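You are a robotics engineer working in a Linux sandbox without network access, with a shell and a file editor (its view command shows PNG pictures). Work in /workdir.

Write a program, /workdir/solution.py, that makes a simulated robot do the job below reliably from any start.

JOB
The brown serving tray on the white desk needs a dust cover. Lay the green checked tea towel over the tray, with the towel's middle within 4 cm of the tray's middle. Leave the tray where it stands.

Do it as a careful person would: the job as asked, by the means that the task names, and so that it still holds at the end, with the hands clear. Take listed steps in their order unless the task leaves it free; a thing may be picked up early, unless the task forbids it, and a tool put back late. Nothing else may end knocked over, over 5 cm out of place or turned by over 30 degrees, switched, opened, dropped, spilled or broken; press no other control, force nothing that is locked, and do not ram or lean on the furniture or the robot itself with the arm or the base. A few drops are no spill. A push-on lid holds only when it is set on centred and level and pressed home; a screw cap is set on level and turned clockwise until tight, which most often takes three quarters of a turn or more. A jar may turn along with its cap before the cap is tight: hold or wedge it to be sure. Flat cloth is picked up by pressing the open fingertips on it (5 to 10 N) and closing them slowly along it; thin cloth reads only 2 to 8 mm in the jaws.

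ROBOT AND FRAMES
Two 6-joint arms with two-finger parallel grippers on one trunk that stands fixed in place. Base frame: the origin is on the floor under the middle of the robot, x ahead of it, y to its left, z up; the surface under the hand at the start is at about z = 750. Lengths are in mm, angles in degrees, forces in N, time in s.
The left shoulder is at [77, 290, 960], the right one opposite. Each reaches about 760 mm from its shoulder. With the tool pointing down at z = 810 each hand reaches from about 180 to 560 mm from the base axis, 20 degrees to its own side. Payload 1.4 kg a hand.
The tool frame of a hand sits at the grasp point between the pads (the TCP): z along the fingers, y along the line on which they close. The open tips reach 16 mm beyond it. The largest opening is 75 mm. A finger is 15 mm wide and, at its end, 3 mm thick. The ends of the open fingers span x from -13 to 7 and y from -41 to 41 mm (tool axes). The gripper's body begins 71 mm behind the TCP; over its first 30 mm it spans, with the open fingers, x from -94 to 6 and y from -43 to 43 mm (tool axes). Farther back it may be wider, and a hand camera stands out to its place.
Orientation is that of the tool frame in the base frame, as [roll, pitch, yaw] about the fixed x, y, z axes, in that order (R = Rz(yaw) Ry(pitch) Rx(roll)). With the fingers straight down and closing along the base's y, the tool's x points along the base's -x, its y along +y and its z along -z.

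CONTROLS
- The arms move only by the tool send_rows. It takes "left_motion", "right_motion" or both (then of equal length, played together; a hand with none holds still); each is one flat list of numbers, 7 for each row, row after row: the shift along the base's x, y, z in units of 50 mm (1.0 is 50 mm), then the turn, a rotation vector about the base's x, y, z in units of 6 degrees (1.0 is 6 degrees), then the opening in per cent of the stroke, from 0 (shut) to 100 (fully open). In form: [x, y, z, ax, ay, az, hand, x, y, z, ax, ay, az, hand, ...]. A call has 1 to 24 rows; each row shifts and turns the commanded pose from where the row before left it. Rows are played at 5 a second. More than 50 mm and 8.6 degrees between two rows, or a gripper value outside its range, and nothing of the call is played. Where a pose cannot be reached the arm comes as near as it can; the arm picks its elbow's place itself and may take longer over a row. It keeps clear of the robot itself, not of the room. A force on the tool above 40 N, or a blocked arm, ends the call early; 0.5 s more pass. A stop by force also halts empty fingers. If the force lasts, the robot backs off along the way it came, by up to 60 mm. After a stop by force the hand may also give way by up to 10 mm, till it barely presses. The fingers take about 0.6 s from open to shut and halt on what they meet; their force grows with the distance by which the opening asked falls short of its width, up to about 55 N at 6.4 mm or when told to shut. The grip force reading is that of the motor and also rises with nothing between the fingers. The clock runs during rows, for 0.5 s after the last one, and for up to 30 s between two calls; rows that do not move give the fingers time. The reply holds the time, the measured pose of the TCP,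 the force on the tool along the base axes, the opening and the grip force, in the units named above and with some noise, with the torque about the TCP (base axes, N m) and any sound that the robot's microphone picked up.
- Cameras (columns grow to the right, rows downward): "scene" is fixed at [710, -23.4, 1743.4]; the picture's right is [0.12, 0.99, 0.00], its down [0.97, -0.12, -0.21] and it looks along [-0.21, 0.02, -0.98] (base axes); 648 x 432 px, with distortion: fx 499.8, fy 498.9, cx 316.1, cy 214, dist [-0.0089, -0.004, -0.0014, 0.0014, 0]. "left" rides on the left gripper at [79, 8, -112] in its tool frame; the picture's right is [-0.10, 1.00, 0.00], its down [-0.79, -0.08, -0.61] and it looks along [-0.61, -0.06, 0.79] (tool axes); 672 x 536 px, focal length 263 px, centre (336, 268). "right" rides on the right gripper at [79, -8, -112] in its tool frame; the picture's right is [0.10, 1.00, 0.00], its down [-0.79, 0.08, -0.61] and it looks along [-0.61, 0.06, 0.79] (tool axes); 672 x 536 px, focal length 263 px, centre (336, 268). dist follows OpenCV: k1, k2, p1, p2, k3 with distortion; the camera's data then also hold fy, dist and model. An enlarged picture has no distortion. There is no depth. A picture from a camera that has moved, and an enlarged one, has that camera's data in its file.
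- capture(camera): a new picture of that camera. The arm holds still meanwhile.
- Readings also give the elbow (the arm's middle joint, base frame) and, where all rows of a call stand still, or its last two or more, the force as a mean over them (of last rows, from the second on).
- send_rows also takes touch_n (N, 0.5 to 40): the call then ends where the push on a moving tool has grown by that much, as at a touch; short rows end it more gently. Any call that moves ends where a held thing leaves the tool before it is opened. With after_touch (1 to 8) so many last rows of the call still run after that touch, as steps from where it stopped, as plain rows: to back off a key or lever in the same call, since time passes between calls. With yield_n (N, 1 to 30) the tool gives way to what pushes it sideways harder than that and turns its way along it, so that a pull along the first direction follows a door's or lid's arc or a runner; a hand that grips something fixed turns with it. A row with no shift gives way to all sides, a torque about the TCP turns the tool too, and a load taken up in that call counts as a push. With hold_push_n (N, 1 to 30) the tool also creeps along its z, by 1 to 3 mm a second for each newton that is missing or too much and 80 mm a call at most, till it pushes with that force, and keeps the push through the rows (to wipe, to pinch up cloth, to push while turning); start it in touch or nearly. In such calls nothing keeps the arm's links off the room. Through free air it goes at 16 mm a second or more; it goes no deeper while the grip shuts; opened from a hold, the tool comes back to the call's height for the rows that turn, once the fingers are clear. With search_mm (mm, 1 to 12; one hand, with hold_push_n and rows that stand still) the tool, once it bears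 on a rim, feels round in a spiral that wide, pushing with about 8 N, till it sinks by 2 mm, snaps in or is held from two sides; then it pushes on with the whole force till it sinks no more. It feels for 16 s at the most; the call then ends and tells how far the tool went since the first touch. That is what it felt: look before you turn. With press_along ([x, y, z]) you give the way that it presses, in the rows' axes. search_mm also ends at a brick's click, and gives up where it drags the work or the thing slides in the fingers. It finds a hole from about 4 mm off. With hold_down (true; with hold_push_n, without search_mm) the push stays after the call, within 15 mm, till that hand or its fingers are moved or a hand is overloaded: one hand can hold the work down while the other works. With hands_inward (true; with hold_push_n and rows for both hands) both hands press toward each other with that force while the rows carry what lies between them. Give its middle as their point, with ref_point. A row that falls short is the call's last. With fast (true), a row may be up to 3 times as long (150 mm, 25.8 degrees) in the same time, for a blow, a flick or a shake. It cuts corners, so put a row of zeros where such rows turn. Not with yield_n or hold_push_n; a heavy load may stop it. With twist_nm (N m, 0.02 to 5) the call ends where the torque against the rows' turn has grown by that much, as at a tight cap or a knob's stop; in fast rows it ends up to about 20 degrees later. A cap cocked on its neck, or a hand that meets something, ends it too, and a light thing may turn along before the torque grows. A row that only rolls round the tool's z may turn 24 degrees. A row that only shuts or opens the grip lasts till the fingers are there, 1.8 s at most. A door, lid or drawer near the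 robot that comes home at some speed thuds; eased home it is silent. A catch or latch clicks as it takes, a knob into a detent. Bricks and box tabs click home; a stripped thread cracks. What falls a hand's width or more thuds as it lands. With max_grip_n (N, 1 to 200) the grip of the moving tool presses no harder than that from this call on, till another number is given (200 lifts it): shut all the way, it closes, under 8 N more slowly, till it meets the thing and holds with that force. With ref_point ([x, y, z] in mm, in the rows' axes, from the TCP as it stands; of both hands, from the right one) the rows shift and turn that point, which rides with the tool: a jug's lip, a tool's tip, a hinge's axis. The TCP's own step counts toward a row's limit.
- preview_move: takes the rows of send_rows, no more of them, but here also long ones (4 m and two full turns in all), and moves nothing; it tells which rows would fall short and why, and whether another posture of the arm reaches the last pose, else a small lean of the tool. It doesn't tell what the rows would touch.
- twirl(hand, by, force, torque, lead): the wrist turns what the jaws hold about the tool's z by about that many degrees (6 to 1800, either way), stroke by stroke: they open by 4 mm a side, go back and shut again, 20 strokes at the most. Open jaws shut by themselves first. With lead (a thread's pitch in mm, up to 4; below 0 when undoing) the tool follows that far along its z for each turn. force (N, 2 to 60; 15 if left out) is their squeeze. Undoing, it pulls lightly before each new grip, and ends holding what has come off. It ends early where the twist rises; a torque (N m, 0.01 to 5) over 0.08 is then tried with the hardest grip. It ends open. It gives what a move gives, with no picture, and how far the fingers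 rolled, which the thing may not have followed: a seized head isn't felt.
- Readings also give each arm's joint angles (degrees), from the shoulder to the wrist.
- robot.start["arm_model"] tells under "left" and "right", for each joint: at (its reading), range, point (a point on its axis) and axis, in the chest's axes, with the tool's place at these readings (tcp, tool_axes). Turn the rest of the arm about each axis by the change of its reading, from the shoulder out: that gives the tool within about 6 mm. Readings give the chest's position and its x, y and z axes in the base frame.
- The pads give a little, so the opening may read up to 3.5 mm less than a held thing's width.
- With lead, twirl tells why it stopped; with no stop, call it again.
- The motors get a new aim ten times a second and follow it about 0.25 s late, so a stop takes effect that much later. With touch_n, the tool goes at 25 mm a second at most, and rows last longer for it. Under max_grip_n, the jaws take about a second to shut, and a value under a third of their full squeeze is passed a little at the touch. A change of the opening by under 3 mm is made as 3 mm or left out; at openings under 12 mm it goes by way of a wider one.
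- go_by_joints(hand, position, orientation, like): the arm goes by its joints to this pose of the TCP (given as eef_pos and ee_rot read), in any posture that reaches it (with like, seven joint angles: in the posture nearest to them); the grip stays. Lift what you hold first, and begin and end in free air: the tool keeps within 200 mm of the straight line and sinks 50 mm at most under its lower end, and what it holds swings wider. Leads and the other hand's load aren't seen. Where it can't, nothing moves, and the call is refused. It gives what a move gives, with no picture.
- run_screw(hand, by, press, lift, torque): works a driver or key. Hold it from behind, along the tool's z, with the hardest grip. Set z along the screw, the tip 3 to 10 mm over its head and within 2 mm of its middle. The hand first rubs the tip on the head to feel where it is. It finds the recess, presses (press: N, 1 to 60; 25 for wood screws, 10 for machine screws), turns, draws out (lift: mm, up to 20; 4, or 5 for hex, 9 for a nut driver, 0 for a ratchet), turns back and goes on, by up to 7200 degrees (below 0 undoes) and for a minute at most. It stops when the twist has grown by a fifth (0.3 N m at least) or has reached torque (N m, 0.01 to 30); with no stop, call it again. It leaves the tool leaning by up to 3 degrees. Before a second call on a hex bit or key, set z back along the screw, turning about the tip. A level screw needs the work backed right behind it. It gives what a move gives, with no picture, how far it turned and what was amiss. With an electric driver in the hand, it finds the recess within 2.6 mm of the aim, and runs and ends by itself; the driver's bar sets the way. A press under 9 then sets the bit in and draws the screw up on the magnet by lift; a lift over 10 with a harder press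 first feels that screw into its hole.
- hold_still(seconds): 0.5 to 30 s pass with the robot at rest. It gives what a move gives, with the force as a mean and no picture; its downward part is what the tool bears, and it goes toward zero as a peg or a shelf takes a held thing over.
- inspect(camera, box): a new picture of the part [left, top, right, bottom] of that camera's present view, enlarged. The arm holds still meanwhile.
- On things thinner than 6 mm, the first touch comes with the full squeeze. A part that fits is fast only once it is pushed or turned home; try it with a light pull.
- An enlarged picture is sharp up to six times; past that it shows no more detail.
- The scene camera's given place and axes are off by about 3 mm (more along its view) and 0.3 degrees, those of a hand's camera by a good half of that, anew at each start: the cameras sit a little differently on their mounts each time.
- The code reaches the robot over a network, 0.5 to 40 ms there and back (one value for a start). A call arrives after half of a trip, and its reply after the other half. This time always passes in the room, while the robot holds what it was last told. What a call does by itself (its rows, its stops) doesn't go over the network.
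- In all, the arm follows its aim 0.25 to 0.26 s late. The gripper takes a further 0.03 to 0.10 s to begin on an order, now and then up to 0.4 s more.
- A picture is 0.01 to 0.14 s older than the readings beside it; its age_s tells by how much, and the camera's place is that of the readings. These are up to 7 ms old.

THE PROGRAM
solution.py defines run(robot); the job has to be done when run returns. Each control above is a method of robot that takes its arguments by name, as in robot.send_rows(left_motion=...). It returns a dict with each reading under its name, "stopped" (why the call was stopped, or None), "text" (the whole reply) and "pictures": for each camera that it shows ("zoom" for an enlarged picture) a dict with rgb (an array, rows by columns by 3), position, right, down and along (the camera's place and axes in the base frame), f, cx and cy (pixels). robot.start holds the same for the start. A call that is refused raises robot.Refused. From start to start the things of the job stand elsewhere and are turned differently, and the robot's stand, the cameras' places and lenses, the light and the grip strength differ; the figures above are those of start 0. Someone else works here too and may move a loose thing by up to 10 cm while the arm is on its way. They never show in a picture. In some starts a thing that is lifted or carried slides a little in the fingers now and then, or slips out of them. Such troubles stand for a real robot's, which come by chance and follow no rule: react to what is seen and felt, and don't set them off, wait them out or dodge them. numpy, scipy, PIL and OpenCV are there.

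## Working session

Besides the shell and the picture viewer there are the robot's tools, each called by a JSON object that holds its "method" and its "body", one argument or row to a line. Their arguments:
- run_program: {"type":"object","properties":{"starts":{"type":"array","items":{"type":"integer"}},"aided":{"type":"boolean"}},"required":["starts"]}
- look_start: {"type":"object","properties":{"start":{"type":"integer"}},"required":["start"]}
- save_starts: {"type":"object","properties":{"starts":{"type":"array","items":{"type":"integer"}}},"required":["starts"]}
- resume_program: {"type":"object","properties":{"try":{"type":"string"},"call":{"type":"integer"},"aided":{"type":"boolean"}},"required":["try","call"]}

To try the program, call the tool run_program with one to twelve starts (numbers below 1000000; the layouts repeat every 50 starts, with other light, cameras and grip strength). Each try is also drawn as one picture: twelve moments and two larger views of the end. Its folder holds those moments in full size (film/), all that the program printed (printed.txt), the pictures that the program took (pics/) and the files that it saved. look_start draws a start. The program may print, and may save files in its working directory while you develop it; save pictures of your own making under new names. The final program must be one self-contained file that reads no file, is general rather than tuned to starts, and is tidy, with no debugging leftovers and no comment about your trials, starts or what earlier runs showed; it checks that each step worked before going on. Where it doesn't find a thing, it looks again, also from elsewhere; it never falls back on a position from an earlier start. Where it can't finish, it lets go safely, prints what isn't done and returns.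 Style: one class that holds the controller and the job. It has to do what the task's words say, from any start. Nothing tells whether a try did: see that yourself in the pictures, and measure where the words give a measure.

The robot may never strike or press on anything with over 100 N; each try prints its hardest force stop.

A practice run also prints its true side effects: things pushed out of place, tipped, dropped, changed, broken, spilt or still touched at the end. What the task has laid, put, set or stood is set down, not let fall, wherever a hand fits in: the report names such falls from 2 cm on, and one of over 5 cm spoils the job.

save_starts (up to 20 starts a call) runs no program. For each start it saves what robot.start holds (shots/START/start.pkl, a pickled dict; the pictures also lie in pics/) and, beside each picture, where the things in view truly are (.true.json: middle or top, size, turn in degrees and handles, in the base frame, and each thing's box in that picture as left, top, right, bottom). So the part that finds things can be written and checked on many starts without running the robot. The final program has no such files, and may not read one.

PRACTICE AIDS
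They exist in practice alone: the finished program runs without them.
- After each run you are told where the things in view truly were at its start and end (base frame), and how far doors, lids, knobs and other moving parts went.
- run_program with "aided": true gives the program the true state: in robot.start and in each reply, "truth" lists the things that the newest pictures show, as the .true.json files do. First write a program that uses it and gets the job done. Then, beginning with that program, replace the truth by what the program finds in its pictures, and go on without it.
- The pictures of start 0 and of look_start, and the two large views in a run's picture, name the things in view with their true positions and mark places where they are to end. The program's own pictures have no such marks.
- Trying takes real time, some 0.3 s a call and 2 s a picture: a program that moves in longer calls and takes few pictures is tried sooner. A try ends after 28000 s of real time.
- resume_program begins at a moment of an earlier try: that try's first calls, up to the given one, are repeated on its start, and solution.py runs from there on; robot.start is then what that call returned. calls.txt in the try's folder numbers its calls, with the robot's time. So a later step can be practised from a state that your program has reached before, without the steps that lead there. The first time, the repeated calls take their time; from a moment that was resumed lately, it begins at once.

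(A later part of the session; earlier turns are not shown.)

```bash
cd /workdir; cp dev/job.py dev/job_v6.py; wc -l dev/job.py dev/dbg.py; cat dev/job.py | head -420
```

```text
  860 dev/job.py
   62 dev/dbg.py
  922 total
"""Lay a tea towel over a serving tray.

Both hands pinch up two neighbouring corners of the towel, let it hang flat between
them and lower it along a slope, so that it unrolls over the tray.
Lengths are in mm and angles in degrees, in the base frame.
"""
import contextlib
import math
from collections import namedtuple

import cv2
import numpy as np
from numpy.linalg import norm
from scipy.spatial.transform import Rotation

HANDS = ("left", "right")
SIDE = {"left": 1, "right": -1}
OTHER = {"left": "right", "right": "left"}
BASE = {"left": np.array([60.0, 300.0]), "right": np.array([60.0, -300.0])}  # first joints' axes
SHOULDER_Z, UPPER_ARM, FOREARM = 960.0, 264.0, 252.0
PINCH_REACH, FULL_REACH, ARM_GAP = 585.0, 755.0, 175.0

DESK_Z, RIM_Z, RELEASE_Z = 750.0, 772.0, 810.0
TOWEL_SIZE = (418.0, 296.0)
TRAY_SIZE, TRAY_ROUNDING = (300.0, 210.0), 45.0
MOST_ERROR, LEAST_COVER = 40.0, 0.85

STROKE, FINGERTIP, HAND_CAMERA = 75.0, (4.0, 0.0, 16.0), (79.0, 0.0, -112.0)
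PINCH_OPENING = 55  # per cent of the stroke
MARGIN = 8.0        # between an open fingertip and the edge of the cloth
HELD_WIDTH = 1.0    # the least that the jaws read with a fold of cloth between them
GRIP_DEPTH = 38.0   # how far from a corner a pinch usually holds the edge
TOW_LEAD = 10.0     # how much farther than the hand a towed towel gets, as its slack comes out

CELL = 2.5          # the desk is mapped in square cells of this size
GRID = np.stack(np.meshgrid(np.arange(100, 1000, CELL), np.arange(-800, 700, CELL), indexing="ij"), -1)
DESK = (abs(GRID - (525, -25)) < (225, 475)).all(-1)  # cells that lie on the desk wherever it stands
UNSEEN, BARE, PALE, GREEN, BROWN, VIVID = range(6)

Fit = namedtuple("Fit", "place angle match seen")
Corner = namedtuple("Corner", "place inward")  # inward: heading of its bisector
Grip = namedtuple("Grip", "depth force")        # depth: how far from the corner it holds the edge
# landing, middle: where the towel's middle is to lie before and after it is towed
Plan = namedtuple("Plan", "score way width length heading start end landing middle")
Result = namedtuple("Result", "middle cover spread")


class Trouble(Exception):
    """A step did not work."""


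def ray(angle):
    return np.array([math.cos(math.radians(angle)), math.sin(math.radians(angle))])


def heading(vector):
    return math.degrees(math.atan2(vector[1], vector[0]))


def wrap(angle, period=360):
    return (angle + period / 2) % period - period / 2


def change(before, after):
    """The shift and the rotation vector that lead from one pose to another."""
    return after[0] - before[0], (after[1] * before[1].inv()).as_rotvec(degrees=True)


def lean(attitude):
    """The angle between the fingers and straight down."""
    return math.degrees(math.acos(np.clip(-attitude.as_matrix()[2, 2], -1, 1)))


def bearing(hand, point):
    return heading(point[:2] - BASE[hand])


def radius(hand, points):
    return norm(np.asarray(points)[..., :2] - BASE[hand], axis=-1)


def carry_reach(z):
    """How far from its first joint a level hand reaches at a height."""
    return np.interp(z, [810, 960, 1070, 1180], [745, 760, 742, 695])


def hang_height(length):
    """The height of the hands at which the towel hangs clear of all on the desk."""
    return DESK_Z + length + 8


def segment_distance(points, a, b):
    share = np.clip(np.sum((points - a) * (b - a), -1) / np.sum((b - a) ** 2, -1), 0, 1)
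    return norm(a + share[..., None] * (b - a) - points, axis=-1)


def arm_gap(left, right):
    """How near, seen from above, each hand comes to the other arm."""
    return np.minimum(segment_distance(left, BASE["right"], right), segment_distance(right, BASE["left"], left))


def box_distance(u, v, size, rounding=0.0):
    """Signed distance from a rectangle with rounded corners, in its own axes."""
    du, dv = abs(u) - size[0] / 2 + rounding, abs(v) - size[1] / 2 + rounding
    return np.hypot(np.maximum(du, 0), np.maximum(dv, 0)) + np.minimum(np.maximum(du, dv), 0) - rounding


def morph(mask, operation, size):
    cells = int(size / CELL) | 1
    disc = cv2.getStructuringElement(cv2.MORPH_ELLIPSE, (cells, cells))
    return cv2.morphologyEx(mask.astype(np.uint8), operation, disc) > 0


class TowelOverTray:
    def __init__(self, robot):
        self.robot = robot
        self.state = dict(robot.start)
        self.opening = {hand: 100 for hand in HANDS}
        self.holding = {}  # hand: its Grip
        self.twists = {hand: 0.0 for hand in HANDS}  # hand: its yaw against the heading of the towel it carries
        self.views = []
        self.bare = DESK
        self.tray = None
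        self.front = self.wall = None
        self.clutter = np.zeros((0, 2))

    # ------------------------------------------------------------ arm geometry

    @staticmethod
    def strain(hand, point, attitude):
        """Above zero where the pose overtaxes the arm or takes the hand's camera too near the trunk."""
        x_axis, _, z_axis = attitude.as_matrix().T
        wrist = point - 44 * x_axis - 166.3 * z_axis
        pitch = math.atan2(z_axis[:2] @ ray(bearing(hand, wrist)), z_axis[2]) % (2 * math.pi)
        out = radius(hand, wrist) - 20 - 74 * math.sin(pitch)
        up = wrist[2] - SHOULDER_Z - 74 * math.cos(pitch)
        stretch = math.hypot(out, up)
        elbow = math.acos(np.clip((stretch ** 2 - UPPER_ARM ** 2 - FOREARM ** 2) / (2 * UPPER_ARM * FOREARM), -1, 1))
        shoulder = math.atan2(out, up) - math.atan2(FOREARM * math.sin(elbow), UPPER_ARM + FOREARM * math.cos(elbow))
        bend = math.degrees(pitch - shoulder - elbow) - 13.75
        camera = point + attitude.apply(HAND_CAMERA)
        return max(stretch - 503, 215 - stretch, abs(bend) - 83, min(195 - camera[0], 895 - camera[2]))

    def pose(self, hand, place, z, tilt, roll=0.0, skew=0.0, most=90):
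        """A pose whose fingers lean outward by the reachable tilt nearest to the one asked.

        roll turns the tool about its fingers; skew turns it about the vertical.
        """
        point = np.array([*place, z], float)
        tried = []
        for angle in sorted(range(-20, int(most) + 1, 2), key=lambda t: abs(t - tilt)):
            attitude = Rotation.from_euler("ZYZ", [bearing(hand, point) + skew, 180 - angle, -roll], degrees=True)
            tried.append((self.strain(hand, point, attitude), attitude))
            if tried[-1][0] <= 0:
                break
        return point, min(tried, key=lambda t: t[0])[1]

    def where(self, hand):
        return (np.array(self.state[hand + "_eef_pos"], float),
                Rotation.from_euler("xyz", self.state[hand + "_ee_rot"], degrees=True))

    def fingertips(self, hand):
        point, attitude = self.where(hand)
        return point + attitude.apply(FINGERTIP)

    # ------------------------------------------------------------------ motion

    def send(self, rows, **options):
        motions = {hand + "_motion": np.ravel(r).astype(float).tolist() for hand, r in rows.items()}
        reply = self.robot.send_rows(**motions, **options)
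        self.state.update(reply)
        return reply

    def waypoints(self, stages, step):
        """The poses of the hands, row by row, on straight ways through the stages."""
        path = [{hand: self.where(hand) for hand in stages[0]}]
        for stage in stages:
            start = path[-1]
            changes = {hand: change(start[hand], stage[hand]) for hand in stage}
            count = max(1, *(math.ceil(max(norm(s) / step, norm(t) / 7)) for s, t in changes.values()))
            path += [{hand: (start[hand][0] + share * s, Rotation.from_rotvec(share * t, degrees=True) * start[hand][1])
                      for hand, (s, t) in changes.items()} for share in np.arange(1, count + 1) / count]
        return path

    def miss(self, poses):
        return max(norm(self.where(hand)[0] - point) for hand, (point, _) in poses.items())

    def move(self, *stages, step=40):
        """Take the hands through stages of {hand: pose}; returns the waypoints that they did not get to."""
        path = self.waypoints(stages, step)
        while len(path) > 1:
            part, held = path[:25], self.all_held()
            rows = {hand: [] for hand in path[0]}
            for before, after in zip(part, part[1:]):
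                for hand in rows:
                    shift, turn = change(before[hand], after[hand])
                    rows[hand].append([*(shift / 50), *(turn / 6), self.opening[hand]])
            reply = self.send(rows)
            if reply["stopped"] or "out of reach" in reply["text"] or held != self.all_held():
                reached = np.argmin([self.miss(poses) for poses in part])
                return path[min(reached + 2, len(path) - 1):]
            path = path[len(part) - 1:]
        return []

    def go(self, *stages, step=40):
        """Move, going on after a row that fell short, and make sure that the hands have arrived."""
        goal = stages[-1]
        for _ in range(4):
            stages = self.move(*stages, step=step)
            if not self.all_held():
                raise Trouble("the towel slipped out of the fingers")
            if self.miss(goal) < (15 if stages else 35):
                return
            stages = stages or [goal]
        if self.miss(goal) > 35:
            raise Trouble("an arm did not get where it was sent")

    def holds(self, hand):
        """Empty jaws read next to nothing, and their motor pushes less than it did on the cloth."""
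        return self.state[hand + "_width"] > 0.5 or self.state[hand + "_finger_force"] > 0.88 * self.holding[hand].force

    def all_held(self):
        return all(map(self.holds, self.holding))

    def park(self, *hands):
        self.move({hand: self.pose(hand, (230, SIDE[hand] * 430), 1000, 10) for hand in hands})

    # ------------------------------------------------------------------ seeing

    @staticmethod
    def project(picture, points):
        """Pixels of points in a picture; those behind the camera land outside it."""
        offset = points - np.asarray(picture["position"])
        depth = offset @ np.asarray(picture["along"])
        x, y = (offset @ np.asarray(picture[axis]) / np.maximum(depth, 1) for axis in ("right", "down"))
        outside = (depth <= 1) | (np.hypot(x, y) > 2)
        if picture.get("dist") is not None:
            k1, k2, p1, p2, k3 = picture["dist"]
            r = x * x + y * y
            gain = 1 + k1 * r + k2 * r ** 2 + k3 * r ** 3
            x, y = x * gain + 2 * p1 * x * y + p2 * (r + 2 * x * x), y * gain + p1 * (r + 2 * y * y) + 2 * p2 * x * y
        pixels = np.stack([picture["cx"] + picture["f"] * x, picture["cy"] + picture.get("fy", picture["f"]) * y], -1)
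        pixels[outside] = -100
        return pixels.astype(np.float32)

    def from_above(self, picture, image, z, outside=0.0):
        """An image redrawn on the desk's grid, true for things at height z."""
        pixels = self.project(picture, np.dstack([GRID, np.full(GRID.shape[:2], z)]))
        return cv2.remap(image, pixels, None, cv2.INTER_NEAREST, borderValue=(outside,) * 4)

    def arm_mask(self, picture):
        """The pixels of the scene picture that the arms may hide."""
        mask = np.zeros(picture["rgb"].shape[:2], np.uint8)
        for hand in HANDS:
            point, attitude = self.where(hand)
            wrist = point + attitude.apply([-44, 0, -166])
            joints = np.array([[*BASE[hand], SHOULDER_Z], self.state[hand + "_elbow"], wrist + [0, 0, 50]])
            for a, b in zip(joints, joints[1:]):
                for centre in np.linspace(a, b, 12):
                    size = 50 * picture["f"] / norm(centre - picture["position"])
                    pixel = self.project(picture, centre[None])[0]
                    cv2.circle(mask, (int(pixel[0]), int(pixel[1])), int(size), 1, -1)
        return mask > 0

    def classify(self, picture, camera):
        """Label each pixel by its colour relative to the white desk."""
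        level = np.log(cv2.GaussianBlur(picture["rgb"].astype(np.float32), (0, 0), 0.8) + 2)
        colour = np.dstack([level[..., 1] - level[..., 0], level[..., 1] - level[..., 2], level.mean(-1)])
        sample = self.from_above(picture, colour, DESK_Z, np.nan)[DESK if camera == "scene" else self.bare]
        sample = sample[np.isfinite(sample[:, 0])]
        labels = np.full(colour.shape[:2], UNSEEN, np.uint8)
        if len(sample) < 300:
            return labels
        sample = sample[sample[:, 2] >= max(np.median(sample[:, 2]), np.percentile(sample[:, 2], 95) - 0.4)]
        white = np.median(sample[abs(sample[:, 1] - np.percentile(sample[:, 1], 25)) < 0.04], axis=0)
        greener, yellower, lighter = np.moveaxis(colour - white, -1, 0)
        labels[lighter > -0.9] = BARE
        labels[(yellower > 0.07) & (lighter > (-0.75 if camera == "scene" else -1.15))] = PALE
        labels[(greener > 0.06) & (yellower > 0.11) & (lighter > -1.5)] = GREEN
        labels[(greener > 0.3) | (yellower > 0.45)] = VIVID
        labels[(greener < -0.08) & (yellower > 0.05) & (lighter > -2)] = BROWN
        if camera == "scene":
            labels[self.arm_mask(picture)] = UNSEEN
        return labels

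    def look(self, camera="scene"):
        """A scene picture replaces the earlier views; a hand's picture adds to them."""
        picture = self.robot.capture(camera=camera)["pictures"][camera]
        view = (picture, self.classify(picture, camera))
        self.views = [view] if camera == "scene" else self.views + [view]
        if camera == "scene":
            self.bare = DESK & ~morph(self.desk_map(DESK_Z) > BARE, cv2.MORPH_DILATE, 30)

    def look_with(self, hand, place):
        """Look at a place from close by, with the camera of a free hand."""
        reach = np.clip(radius(hand, place) - 170, 230, 400)
        spot = BASE[hand] + reach * ray(np.clip(bearing(hand, place) + 15 * SIDE[hand], -45, 45))
        self.move({hand: self.pose(hand, spot, 960, 0)})
        self.look(hand)
        self.park(hand)

    def desk_map(self, z):
        cells = np.full(GRID.shape[:2], UNSEEN, np.uint8)
        for picture, labels in self.views:
            cells = np.where(cells == UNSEEN, self.from_above(picture, labels, z), cells)
        return cells

    def sponge_map(self, z):
        return morph(self.desk_map(z) == VIVID, cv2.MORPH_OPEN, 30)

    def towel_map(self, z=DESK_Z + 2):
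        """1 on the towel, -1 off it and 0 where it isn't known."""
        cells = self.desk_map(z)
        green = (cells == GREEN) | (cells == VIVID)
        sponge = morph(self.sponge_map(z), cv2.MORPH_DILATE, 25)
        stripes = morph(green & ~sponge, cv2.MORPH_OPEN, 5)
        cloth = (green | (cells == PALE)) & morph(stripes, cv2.MORPH_DILATE, 70) & ~sponge
        cloth = morph(morph(cloth, cv2.MORPH_CLOSE, 15), cv2.MORPH_OPEN, 12)
        count, parts, stats, _ = cv2.connectedComponentsWithStats(cloth.astype(np.uint8))
        cloth &= stats[parts, cv2.CC_STAT_AREA] * CELL ** 2 > 2000
        return np.where(cloth, 1, np.where(cells == UNSEEN, 0, -1)).astype(np.float32)

    def tray_map(self):
        """1 on the tray, -1 off it and 0 where it isn't known or lies under the towel."""
        cells = self.desk_map(RIM_Z - 2)
        hidden = (cells == UNSEEN) | (self.towel_map(RIM_Z - 2) > 0)
        return np.where(cells == BROWN, 1, np.where(hidden, 0, -1)).astype(np.float32)

    @staticmethod
    def fit(evidence, shape, size, angles, near=None, within=0.0):
        """The place and angle at which a shape agrees best with a map.

        shape(u, v) is 1 inside, -1 just outside and 0 elsewhere; size bounds its radius.
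        """
        half = int(size / CELL)
        x, y = np.mgrid[-half:half + 1, -half:half + 1] * CELL
        allowed = np.ones(evidence.shape, bool) if near is None else norm(GRID - near, axis=-1) <= within
        rows, columns = np.nonzero(allowed)
        if not len(rows):
            return Fit(near, 0.0, 0.0, 0.0)
        top, bottom, left, right = rows.min(), rows.max() + 1, columns.min(), columns.max() + 1
        window = np.pad(evidence, half)[top:bottom + 2 * half, left:right + 2 * half]
        best = None
        for angle in angles:
            c, s = ray(angle)
            template = shape(x * c + y * s, y * c - x * s).astype(np.float32)
            score = cv2.matchTemplate(window, template, cv2.TM_CCORR)
            score[~allowed[top:bottom, left:right]] = -np.inf
            i, j = np.unravel_index(score.argmax(), score.shape)
            if best is None or score[i, j] > best[0]:
                best = (score[i, j], i, j, angle, template)
        score, i, j, angle, template = best
        seen = np.sum(abs(template * window[i:i + 2 * half + 1, j:j + 2 * half + 1]))
        return Fit(GRID[top + i, left + j], float(angle), score / max(seen, 1), seen / abs(template).sum())

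    def fit_box(self, evidence, size, rounding=0.0):
        def shape(u, v):
            distance = box_distance(u, v, size, rounding)
            return np.clip(-distance / CELL, -1, 1) * (distance < 20)

        bound = norm(size) / 2 + 25
        rough = self.fit(evidence, shape, bound, range(-90, 90, 6))
        return self.fit(evidence, shape, bound, rough.angle + np.arange(-5, 5.5), rough.place, 25)

    def fit_corner(self, guess, within=45, z=DESK_Z + 2, seen=0.9):
        """The towel's corner near a guess, or None where none shows."""
        def shape(u, v):
            return np.clip((u - abs(v)) / CELL, -1, 1) * (np.hypot(u - 25, v) < 55)

        found = self.fit(self.towel_map(z), shape, 80, guess.inward + np.arange(-40, 41, 4), guess.place, within)
        return Corner(found.place, found.angle) if found.match > 0.75 and found.seen > seen else None

    def find_desk_ends(self):
        """The x of the desk's front edge and of the wall; where one doesn't show, the things on the desk bound it."""
        picture = self.views[0][0]
        things = (self.towel_map() > 0) | (self.tray_distance(GRID) < 0)
        level = self.from_above(picture, np.log(picture["rgb"].astype(np.float32).mean(-1) + 2), DESK_Z, np.nan)
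        level[morph(things, cv2.MORPH_DILATE, 20)] = np.nan

        def lines(contrast, least):
            rows = [row[np.isfinite(row)] for row in contrast]
            return GRID[8:-8, 0, 0][[len(row) > 50 and np.median(row) > least for row in rows]]

        nearer, here, farther = level[:-16], level[8:-8], level[16:]
        steps, gaps = lines(np.minimum(here, farther) - nearer, 0.3), lines(np.minimum(nearer, farther) - here, 0.25)
        first, last = GRID[things, 0].min(), GRID[things, 0].max()
        return max(steps[steps < first + 60] - 18, default=first - 30), min(gaps[gaps > last - 60], default=last + 30)

    def find(self, name, fit, hand, place):
        """Find a thing in the scene picture; failing that, look again and from both hands."""
        for retry in (None, "scene", hand, OTHER[hand]):
            if retry == "scene":
                self.look()
            elif retry:
                self.look_with(retry, np.array(place) if retry == hand else np.array([550.0, 0.0]))
            found = fit()
            if found:
                return found
        raise Trouble(f"the {name} was not found")

    def fit_tray(self):
        found = self.fit_box(self.tray_map(), TRAY_SIZE, TRAY_ROUNDING)
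        return found if found.match > 0.85 and found.seen > 0.5 else None

    def fit_towel(self):
        found = self.fit_box(self.towel_map(), TOWEL_SIZE)
        return found if found.match > 0.3 and found.seen > 0.5 else None

    def locate_corner(self, guess, hand, within=45):
        """Look for a corner anew, since the cloth may have shifted; hand is a free one."""
        self.look()
        corner = self.fit_corner(guess, within) or self.fit_corner(guess, 130)
        if corner is None:
            self.look_with(hand, guess.place)
            corner = self.fit_corner(guess, 130)
        if corner is None:
            raise Trouble("a corner of the towel was not found")
        return corner

    # ---------------------------------------------------------------- planning
```

```bash
cd /workdir; cat dev/job.py | sed -n 421,900p
```

```text
    @staticmethod
    def grip_spot(hand, corner, opening=PINCH_OPENING):
        """Where to pinch a corner so that both fingers are just on the cloth, and the tool's skew."""
        skew = np.clip(wrap(corner.inward - bearing(hand, corner.place), 180), -36, 36)
        closing = ray(bearing(hand, corner.place) + skew + 90) * STROKE * opening / 200
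        edges = ray(corner.inward - 45), ray(corner.inward + 45)
        return corner.place + sum(edge * (MARGIN + abs(edge @ closing)) for edge in edges), skew

    def depth(self):
        """How far, on average, the hands hold the edge from its corners."""
        return np.mean([self.holding[hand].depth if hand in self.holding else GRIP_DEPTH for hand in HANDS])

    def span(self, width):
        """How far apart the hands are when the edge between them is all but taut."""
        return width - 18 - 2 * self.depth()

    def within_reach(self, hand, places, farthest):
        reach = radius(hand, places)
        return (reach > 170) & (reach < farthest) & (places[..., 0] > 200) & (places[..., 0] < self.wall - 45)

    def free_run(self, ends, angle, way, width, length):
        """How long a run leads up to each end, and whether the towel would then touch the clutter."""
        ahead, aside = way * ray(angle), ray(angle + 90)
        runs = np.arange(0, length + 41, 5)
        track = ends[:, None] - runs[:, None] * ahead
        hands = {hand: track + SIDE[hand] * self.span(width) / 2 * aside for hand in HANDS}
        free = arm_gap(hands["left"], hands["right"]) > ARM_GAP
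        for hand, places in hands.items():
            free &= self.within_reach(hand, places, carry_reach(np.where(runs < 100, RELEASE_Z, hang_height(length))))
        run = 5.0 * (np.cumprod(free, axis=1).sum(1) - 1)
        # Cloth that is dragged takes light things along, so the run is cut short where it would meet one.
        offset = ends[:, None] - self.clutter
        in_lane = (abs(offset @ aside) < width / 2 + 10) & (offset @ ahead > -45)
        room = np.where(in_lane, offset @ ahead - 20, np.inf).min(1, initial=np.inf)
        return np.minimum(run, np.maximum(room, length - 55)), room < length - 55

    def tows(self, middles, ends, angle, way, width, length):
        """The shifts by which the right hand alone should draw the laid towel on, where the left cannot follow."""
        diagonal = ray(angle - heading((way * length, width)))
        hand = ends - self.span(width) / 2 * ray(angle + 90)
        free = self.within_reach("right", hand[:, None] + np.arange(0, 231, 5)[:, None] * diagonal, FULL_REACH)
        tow = np.minimum((self.tray.place - middles) @ diagonal, 5 * (np.cumprod(free, axis=1).sum(1) - 1) + TOW_LEAD)
        return np.outer(np.where(tow > 25, tow, 0), diagonal)

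    def plan_lay(self, way, width, length, drift=(0.0, 0.0)):
        """The best heading and place for laying the towel, held by an edge of this width.

        With way 1 the hands move outward as they sink, with way -1 toward the robot.
        drift is how far ahead and to the left of the aim the towel lands.
        """
        u, v = np.mgrid[-140:141:20, -100:101:20].reshape(2, -1)
        inside = box_distance(u, v, TRAY_SIZE, TRAY_ROUNDING) < 0
        spots = np.outer(u[inside], ray(self.tray.angle)) + np.outer(v[inside], ray(self.tray.angle + 90))
        shifts = np.mgrid[-160:51:5, -40:211:10].reshape(2, -1).T
        lead = self.depth() + 8  # how far the held edge lands beyond the hands
        best = None
        for angle in range(-50, 56, 5):
            axes = np.array([ray(angle), ray(angle + 90)])
            landings = self.tray.place + shifts @ axes
            ends = landings + (np.array([way * (length / 2 - lead), 7]) - drift) @ axes
            run, touches = self.free_run(ends, angle, way, width, length)
            tows = self.tows(landings, ends, angle, way, width, length)
            tow = norm(tows, axis=1)
            along, across = (shifts + tows @ axes.T).T
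            short = np.maximum(length - self.depth() - run, 0)
            near = along - length / 2 + 12 + short * (way > 0)
            far = along + length / 2 - 12 - short * (way < 0)
            depth, breadth = axes @ spots.T
            margins = depth - near[:, None], far[:, None] - depth, width / 2 - 15 - abs(breadth - across[:, None])
            cover = np.prod([0.5 + 0.5 * np.tanh(m / 14) for m in margins], axis=0).mean(1)
            error = np.hypot(along, across)
            score = (cover - 0.002 * error - 0.008 * np.maximum(error - 20, 0) - 0.001 * short
                     - 0.0002 * (length - run) - 0.0004 * abs(angle - 10) - 0.03 * (touches + (tow > 0) + tow / 50))
            score[run < 100] = -np.inf
            k = score.argmax()
            if best is None or score[k] > best.score:
                best = Plan(score[k], way, width, length, angle, ends[k] - way * run[k] * axes[0], ends[k],
                            landings[k], landings[k] + tows[k])
        return best

    def choose_hold(self, towel):
        """The two corners to take, by hand, and the plan that goes with them."""
        half = np.array(TOWEL_SIZE) / 2
        corners = []
        for k, (u, v) in enumerate([(1, 1), (-1, 1), (-1, -1), (1, -1)]):
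            place = towel.place + u * half[0] * ray(towel.angle) + v * half[1] * ray(towel.angle + 90)
            guess = Corner(place, towel.angle + 225 + 90 * k)
            corners.append(self.fit_corner(guess) or guess)
        options = []
        for k in range(4):
            width, length = TOWEL_SIZE if k % 2 == 0 else TOWEL_SIZE[::-1]
            for way, pair in ((-1, (corners[k], corners[(k + 1) % 4])), (1, (corners[(k + 1) % 4], corners[k]))):
                hold = dict(zip(HANDS, pair))
                spots = {hand: self.grip_spot(hand, hold[hand])[0] for hand in HANDS}
                beyond = {hand: max(radius(hand, spots[hand]) - PINCH_REACH, 0) for hand in HANDS}
                crossed = all(bearing(hand, spots["left"]) < bearing(hand, spots["right"]) for hand in HANDS)
                if beyond["right"] > 0 or beyond["left"] > 260 or crossed or arm_gap(spots["left"], spots["right"]) < 50:
                    continue
                if min(self.tray_distance(spot) for spot in spots.values()) < 35:
                    continue
                plan = self.plan_lay(way, width, length)
                options.append((plan.score - 0.0001 * beyond["left"], hold, plan))
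        if max((option[0] for option in options), default=0) < 0.3:
            raise Trouble("no two corners of the towel are within reach")
        return max(options, key=lambda option: option[0])[1:]

    def tray_distance(self, points):
        offset = points - self.tray.place
        return box_distance(offset @ ray(self.tray.angle), offset @ ray(self.tray.angle + 90), TRAY_SIZE, TRAY_ROUNDING)

    # ---------------------------------------------------------------- handling

    def touch(self, hand, spot, skew, cant):
        """Rest the open fingertips on a spot; cant lowers the left one of them."""
        attitude = self.pose(hand, spot, DESK_Z + 14, 20, skew=skew, most=36)[1]
        hover = self.pose(hand, spot, DESK_Z + 75, lean(attitude), skew=skew)
        attitude = Rotation.from_rotvec([*(-cant * ray(bearing(hand, spot) + skew)), 0], degrees=True) * attitude
        point = np.array([*spot, DESK_Z]) - attitude.apply(FINGERTIP)
        if norm(self.where(hand)[0] - point) > 70:
            self.go({hand: hover})
        self.go({hand: (point + [0, 0, 14], attitude)}, step=15)
        # Leaning fingers would slide outward as they are pressed down.
        back = min(lean(attitude), 20) * 0.3 * ray(bearing(hand, spot))
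        self.move({hand: (point - [*back, 4], attitude)}, step=8)

    def aim(self, hand, corner, cant):
        """Set the fingertips on a corner, guided by the hand's camera; returns the corner as seen from there."""
        spot, skew = self.grip_spot(hand, corner, self.opening[hand])
        for tolerance in (6, 9, 14):
            self.touch(hand, spot, skew, cant)
            corner = self.corner_at_fingers(hand, corner)
            if corner is None:
                break
            miss = self.grip_spot(hand, corner, self.opening[hand])[0] - self.fingertips(hand)[:2]
            if norm(miss) < tolerance:
                return corner
            spot = spot + miss
            if radius(hand, spot) > PINCH_REACH + 60:
                break
            self.rise(hand)
        return None

    def corner_at_fingers(self, hand, guess):
        self.views = []
        self.look(hand)
        return self.fit_corner(guess, 45, self.fingertips(hand)[2] + 1, 0.5)

    def rise(self, hand):
        """Take the push off and lift the fingertips a little."""
        point, attitude = self.where(hand)
        self.move({hand: (point + [0, 0, 55], attitude)}, step=15)

    def pinch(self, hand):
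        """Press the open fingers on the cloth and close them along it; true if they hold it."""
        way = np.array([*(-0.4 * ray(bearing(hand, self.where(hand)[0]))), -1])
        openings = [self.opening[hand]] * 2 + list(range(self.opening[hand], 19, -5))
        self.send({hand: [[0] * 6 + [opening] for opening in openings]},
                  hold_push_n=7, press_along=(way / norm(way)).tolist())
        self.opening[hand] = 0
        self.send({hand: [0] * 7}, max_grip_n=50)
        return self.state[hand + "_width"] > HELD_WIDTH

    def take(self, hand, corner):
        """Pinch a corner up, with a wider and more level hand at each new attempt."""
        cant = 0.0
        for attempt, opening in enumerate((PINCH_OPENING, 60, 70, 70, 80, 80)):
            if radius(hand, self.grip_spot(hand, corner)[0]) > PINCH_REACH + 45:
                raise Trouble("a corner of the towel is out of reach")
            self.opening[hand] = opening
            seen = self.aim(hand, corner, cant)
            if not seen and attempt > 1 and norm(self.fingertips(hand)[:2] - corner.place) < 80:
                seen = corner
            if seen:
                offset = seen.place - self.fingertips(hand)[:2]
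                if self.pinch(hand):
                    self.rise(hand)
                    if self.state[hand + "_width"] > HELD_WIDTH:
                        depth = (STROKE * opening / 200 - offset @ ray(seen.inward)) / math.sqrt(2)
                        self.holding[hand] = Grip(depth, max(self.state[hand + "_finger_force"], 48))
                        return
                elif after := self.corner_at_fingers(hand, seen):
                    # One finger alone drags the cloth toward the other, which is too high.
                    dragged = (after.place - self.fingertips(hand)[:2] - offset) @ ray(bearing(hand, seen.place) + 90)
                    cant += np.clip(dragged / 4, -4, 4)
            self.rise(hand)
            self.let_go(hand)
            corner = self.locate_corner(corner, hand)
        raise Trouble("a corner of the towel could not be pinched up")

    def draw_near(self, hand, far, near):
        """Drag the towel by the edge opposite a far corner, until the hand can reach that corner.

        The other hand takes the near corner, at the far one's side, and keeps it.
        """
        along = (far.place - near.place) / norm(far.place - near.place)
        across = ray(2 * near.inward - heading(along))
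        width = min(TOWEL_SIZE) if norm(far.place - near.place) > np.mean(TOWEL_SIZE) else max(TOWEL_SIZE)
        third = Corner(near.place + width * across, heading(along - across))
        self.take(hand, self.fit_corner(third) or third)
        found = self.locate_corner(near, OTHER[hand])
        self.take(OTHER[hand], found)
        far = Corner(far.place + found.place - near.place, far.inward)
        places = {h: self.where(h)[0][:2] for h in HANDS}
        # The towel goes to the far hand's side as well, as far as the other hand can follow.
        aside = max((s for s in range(0, 71, 10) if radius(OTHER[hand], places[OTHER[hand]] + s * across) < 550), default=0)
        spot = self.grip_spot(hand, far)[0] + aside / 2 * across
        pull = min(range(0, 260, 5), key=lambda p: abs(radius(hand, spot - p * along) - PINCH_REACH + 40))
        room = min(place[0] for place in places.values()) - max(self.front + 25, 230)
        drag = np.clip(room / max(along[0], 0.1), 0, pull)
        # Where the desk ends, raising the edge draws the cloth on; its slack is then folded onto the desk.
        lift = min(1.45 * (pull - drag), 220)
        self.go(*({h: self.pose(h, places[h] + aside * across - back * along, DESK_Z + 42 + up, 0 if h == hand else 20)
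                   for h in HANDS} for back, up in ((drag, 0), (drag, lift), (drag - lift / 3, 0))), step=14)
        self.let_go(hand)
        return Corner(far.place + aside / 2 * across - pull * along, far.inward)

    def make_room(self, hand, other_spot, span):
        """Carry the first corner to where the other hand has room and the edge has slack."""
        point, _ = self.where(hand)
        places = point[:2] + np.mgrid[-150:151:10, -250:251:10].reshape(2, -1).T
        gaps = arm_gap(*((places, other_spot) if hand == "left" else (other_spot, places)))
        score = np.minimum(gaps, 120) - 0.2 * norm(places - point[:2], axis=1)
        score -= 3 * np.maximum(norm(places - other_spot, axis=1) - span + 15, 0)
        score -= 3 * np.maximum(radius(hand, places) - PINCH_REACH, 0)
        score -= 3 * np.maximum(self.front + 80 - places[:, 0], 0)
        best = score.argmax()
        z = min(DESK_Z + 45 + 0.4 * norm(places[best] - point[:2]), 840)
        # Leaning the fingers takes the wrist back, out of the other arm's way.
        self.go({hand: self.pose(hand, places[best], z, np.interp(gaps[best], [140, 200], [48, 20]))}, step=20)

    def carrying(self, hand, place, z, angle):
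        """The pose of a hand that carries the towel at a heading; its roll follows the cloth as far as it may."""
        roll = np.clip(angle + self.twists[hand] - bearing(hand, place), -80, 80)
        return self.pose(hand, place, z, np.interp(z, [RELEASE_Z, 1050], [15, 40]), roll,
                         most=np.interp(z, [RELEASE_Z, 900], [78, 95]))

    def pair(self, middle, z, angle, span):
        """Both hands' poses along an edge of the towel."""
        return {hand: self.carrying(hand, middle + SIDE[hand] * span / 2 * ray(angle + 90), z, angle) for hand in HANDS}

    def edge(self):
        """The middle, heading and length of the line between the hands."""
        left, right = (self.where(hand)[0][:2] for hand in HANDS)
        return (left + right) / 2, wrap(heading(left - right) - 90), norm(left - right)

    def hang(self, plan):
        """Raise the held edge till the towel hangs free and flat in front of the robot."""
        middle, angle, span = self.edge()
        for hand in HANDS:
            point, attitude = self.where(hand)
            yaw = heading(attitude.as_matrix()[:, 1]) - 90
            self.twists[hand] = bearing(hand, point) + wrap(yaw - bearing(hand, point)) - angle
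        low = max(self.where(hand)[0][2] for hand in HANDS)
        goal = np.array([440, np.clip(middle[1], -100, 100) / 2])
        self.go(*(self.pair(middle + share * (goal - middle), np.interp(share, [0, 0.75], [low, hang_height(plan.length)]),
                            (1 - share) * angle, span + share * (self.span(plan.width) - span))
                  for share in np.linspace(0, 1, 9)[1:]), step=25)

    def carry(self, plan):
        """Carry the hanging towel to the head of the run and let it come to rest."""
        middle, angle, _ = self.edge()
        stages = [self.pair(middle + share * (plan.start - middle), hang_height(plan.length),
                            angle + share * (plan.heading - angle), self.span(plan.width))
                  for share in np.linspace(0, 1, 6)[1:]]
        self.go(*stages, step=25)
        self.go(stages[-1])
        self.state.update(self.robot.hold_still(seconds=1.5))

    def arc(self, plan):
        """The stages that set the hem down, swing the held edge over it and drag out the slack."""
        first, last = DESK_Z + plan.length - 50, RELEASE_Z + 30
        swing = plan.end - plan.start - 60 * plan.way * ray(plan.heading)
        track = [(plan.start, hang_height(plan.length))]
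        track += [(plan.start + s * swing, last + c * (first - last)) for c, s in map(ray, np.linspace(0, 90, 16))]
        track += [(plan.end, RELEASE_Z)]
        return [self.pair(place, z, plan.heading, self.span(plan.width)) for place, z in track]

    def tow(self, plan, shift):
        """Draw the laid towel on along its diagonal, with the right hand alone."""
        place, shift = self.where("right")[0][:2], shift * (1 - TOW_LEAD / norm(shift))
        self.let_go("left")
        for share, z in ((0.2, RELEASE_Z + 25), (1, RELEASE_Z + 25), (1, RELEASE_Z)):
            self.go({"right": self.carrying("right", place + share * shift, z, plan.heading)}, step=10)

    def trail(self):
        """Lift the towel by the one corner that is held and lay it out along the desk, toward that hand's side."""
        (hand,) = self.holding
        start, end = (np.array([self.front + 170, y]) for y in {"left": (-60, 400), "right": (220, -240)}[hand])
        here, low, high = self.where(hand)[0][:2], RELEASE_Z - 10, hang_height(norm(TOWEL_SIZE) - 70)
        track = [(here + 0.3 * (start - here), high), (start, high)]
        track += [(start + s * (end - start), low + c * (high - low)) for c, s in map(ray, np.linspace(0, 90, 10))]
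        self.go(*({hand: self.carrying(hand, place, z, 0)} for place, z in track), step=20)

    def let_go(self, *hands):
        """Open the fingers, draw them back out of the cloth and clear the view."""
        self.holding = {hand: grip for hand, grip in self.holding.items() if hand not in hands}
        self.send({hand: [[0] * 6 + [opening] for opening in (20, 35, 45, 45)] for hand in hands})
        self.opening.update({hand: 45 for hand in hands})
        back, up = {}, {}
        for hand in hands:
            point, attitude = self.where(hand)
            back[hand] = (point - 45 * attitude.as_matrix()[:, 2] + [0, 0, 30], attitude)
            reach = np.clip(radius(hand, point) - 150, 250, 450)
            up[hand] = self.pose(hand, BASE[hand] + reach * ray(bearing(hand, point) + 8 * SIDE[hand]), 980, 20)
        self.move(back, step=15)
        self.move(up)
        self.park(*hands)

    # --------------------------------------------------------------------- job

    def measure(self, plan):
        """The towel's middle, the share of the tray that it covers and the share of it that lies open."""
        self.look()
        evidence, size = self.towel_map(RIM_Z - 8), np.array(TOWEL_SIZE) - 25
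        box = self.fit_box(evidence, size)
        offset = GRID - box.place
        inside = box_distance(offset @ ray(box.angle), offset @ ray(box.angle + 90), size) < 0
        cloth = (evidence > 0) | (inside & (evidence == 0))
        if not cloth.any():
            raise Trouble("the towel does not show")
        spread = cloth.sum() * CELL ** 2 / np.prod(TOWEL_SIZE)
        # The cloth that doesn't show is gathered at the edge that was held.
        middle = GRID[cloth].mean(0) + np.clip(75 * (0.92 - spread), 0, 20) * plan.way * ray(plan.heading)
        return Result(middle, cloth[self.tray_distance(GRID) < 0].mean(), spread)

    def tray_moved(self):
        """Look for the tray again and tell whether it stands elsewhere now."""
        self.look()
        found = self.fit_tray()
        if found is None or (norm(found.place - self.tray.place) < 12 and abs(wrap(found.angle - self.tray.angle, 180)) < 8):
            return False
        self.tray = found
        return True

    def survey(self):
        self.park(*HANDS)
        self.look()
        self.tray = self.find("tray", self.fit_tray, "right", (550, -250))
        self.front, self.wall = self.find_desk_ends()
        self.look("right")
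        self.clutter = GRID[::4, ::4][self.sponge_map(RIM_Z)[::4, ::4]]
        self.views.pop()

    def pick_up(self):
        towel = self.find("towel", self.fit_towel, "left", (550, 250))
        hold, plan = self.choose_hold(towel)
        second, first = sorted(HANDS, key=lambda hand: -radius(hand, hold[hand].place))
        if radius(second, self.grip_spot(second, hold[second])[0]) > PINCH_REACH:
            hold[second] = self.draw_near(second, hold[second], hold[first])
        else:
            self.take(first, hold[first])
        self.make_room(first, self.grip_spot(second, hold[second])[0], self.span(plan.width))
        self.take(second, self.locate_corner(hold[second], second))
        return plan

    def put_down(self, plan):
        """Lay the hanging towel on the tray; while it lands badly, lift it again and aim off."""
        drift = np.zeros(2)
        self.tray_moved()
        for tolerance, least_spread in ((17, 0.74), (22, 0.66), (math.inf, 0)):
            for _ in range(2):
                plan = self.plan_lay(plan.way, plan.width, plan.length, drift)
                self.carry(plan)
                if not self.tray_moved():
                    break
            stages = self.arc(plan)
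            self.go(*stages, step=18)
            self.go(stages[-1])
            middle, _, spread = self.measure(plan)
            tow = self.tows(middle[None], plan.end[None], plan.heading, plan.way, plan.width, plan.length)[0]
            error = norm(middle + tow - self.tray.place)
            if error < math.hypot(norm(plan.middle - self.tray.place), tolerance) and spread > least_spread:
                break
            drift += [0.8 * (middle - plan.landing) @ ray(plan.heading + turn) for turn in (0, 90)]
            self.go(*reversed(stages), step=25)
        if tow.any():
            self.tow(plan, tow)
        self.let_go(*self.holding)
        return plan

    def regain(self):
        """With one corner left in hand, lay the towel out and take a corner next to that one."""
        (hand,) = self.holding
        self.trail()
        self.look()
        cloth = GRID[self.towel_map() > 0].astype(np.float32)
        if len(cloth) < 100:
            raise Trouble("the towel does not show")
        options = []
        for tip in cv2.approxPolyDP(cv2.convexHull(cloth), 10, True)[:, 0]:
            corner = self.fit_corner(Corner(tip, heading(cloth.mean(0) - tip)), 20)
            if corner and self.tray_distance(corner.place) > 25 and radius(OTHER[hand], corner.place) < PINCH_REACH + 40:
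                for width, length in (TOWEL_SIZE, TOWEL_SIZE[::-1]):
                    doubt = abs(norm(corner.place - self.where(hand)[0][:2]) - width + 60)
                    if doubt < 55:
                        plan = max((self.plan_lay(way, width, length) for way in (1, -1)), key=lambda p: p.score)
                        options.append((plan.score - 0.002 * doubt, corner, plan))
        if not options:
            raise Trouble("no second corner of the towel lies free")
        _, corner, plan = max(options, key=lambda option: option[0])
        self.take(OTHER[hand], corner)
        return plan

    def cover_tray(self):
        """One go at the job, from a flat towel or from one that hangs by a corner."""
        if self.tray is None:
            self.survey()
        plan = self.regain() if self.holding else self.pick_up()
        self.hang(plan)
        middle, cover, _ = self.measure(self.put_down(plan))
        error = norm(middle - self.tray.place)
        report = f"the towel's middle is {error:.0f} mm from the tray's and {cover:.0%} of the tray is covered"
        if error > MOST_ERROR or cover < LEAST_COVER:
            raise Trouble(report)
        return report

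    def free_hands(self):
        """After a mishap, keep one corner at most and take the other hand away."""
        kept = [hand for hand in self.holding if self.holds(hand)][-1:]
        self.let_go(*(hand for hand in HANDS if hand not in kept))

    def run(self):
        mishaps = (Trouble, self.robot.Refused)
        for _ in range(4):
            try:
                print(f"Done: {self.cover_tray()}.")
                return
            except mishaps as mishap:
                print(f"Setback: {mishap}.")
                self.free_hands()
        if self.holding:
            with contextlib.suppress(*mishaps):
                self.trail()
            self.let_go(*self.holding)
        print("Not done: the towel does not lie over the tray as asked.")


def run(robot):
    TowelOverTray(robot).run()
```

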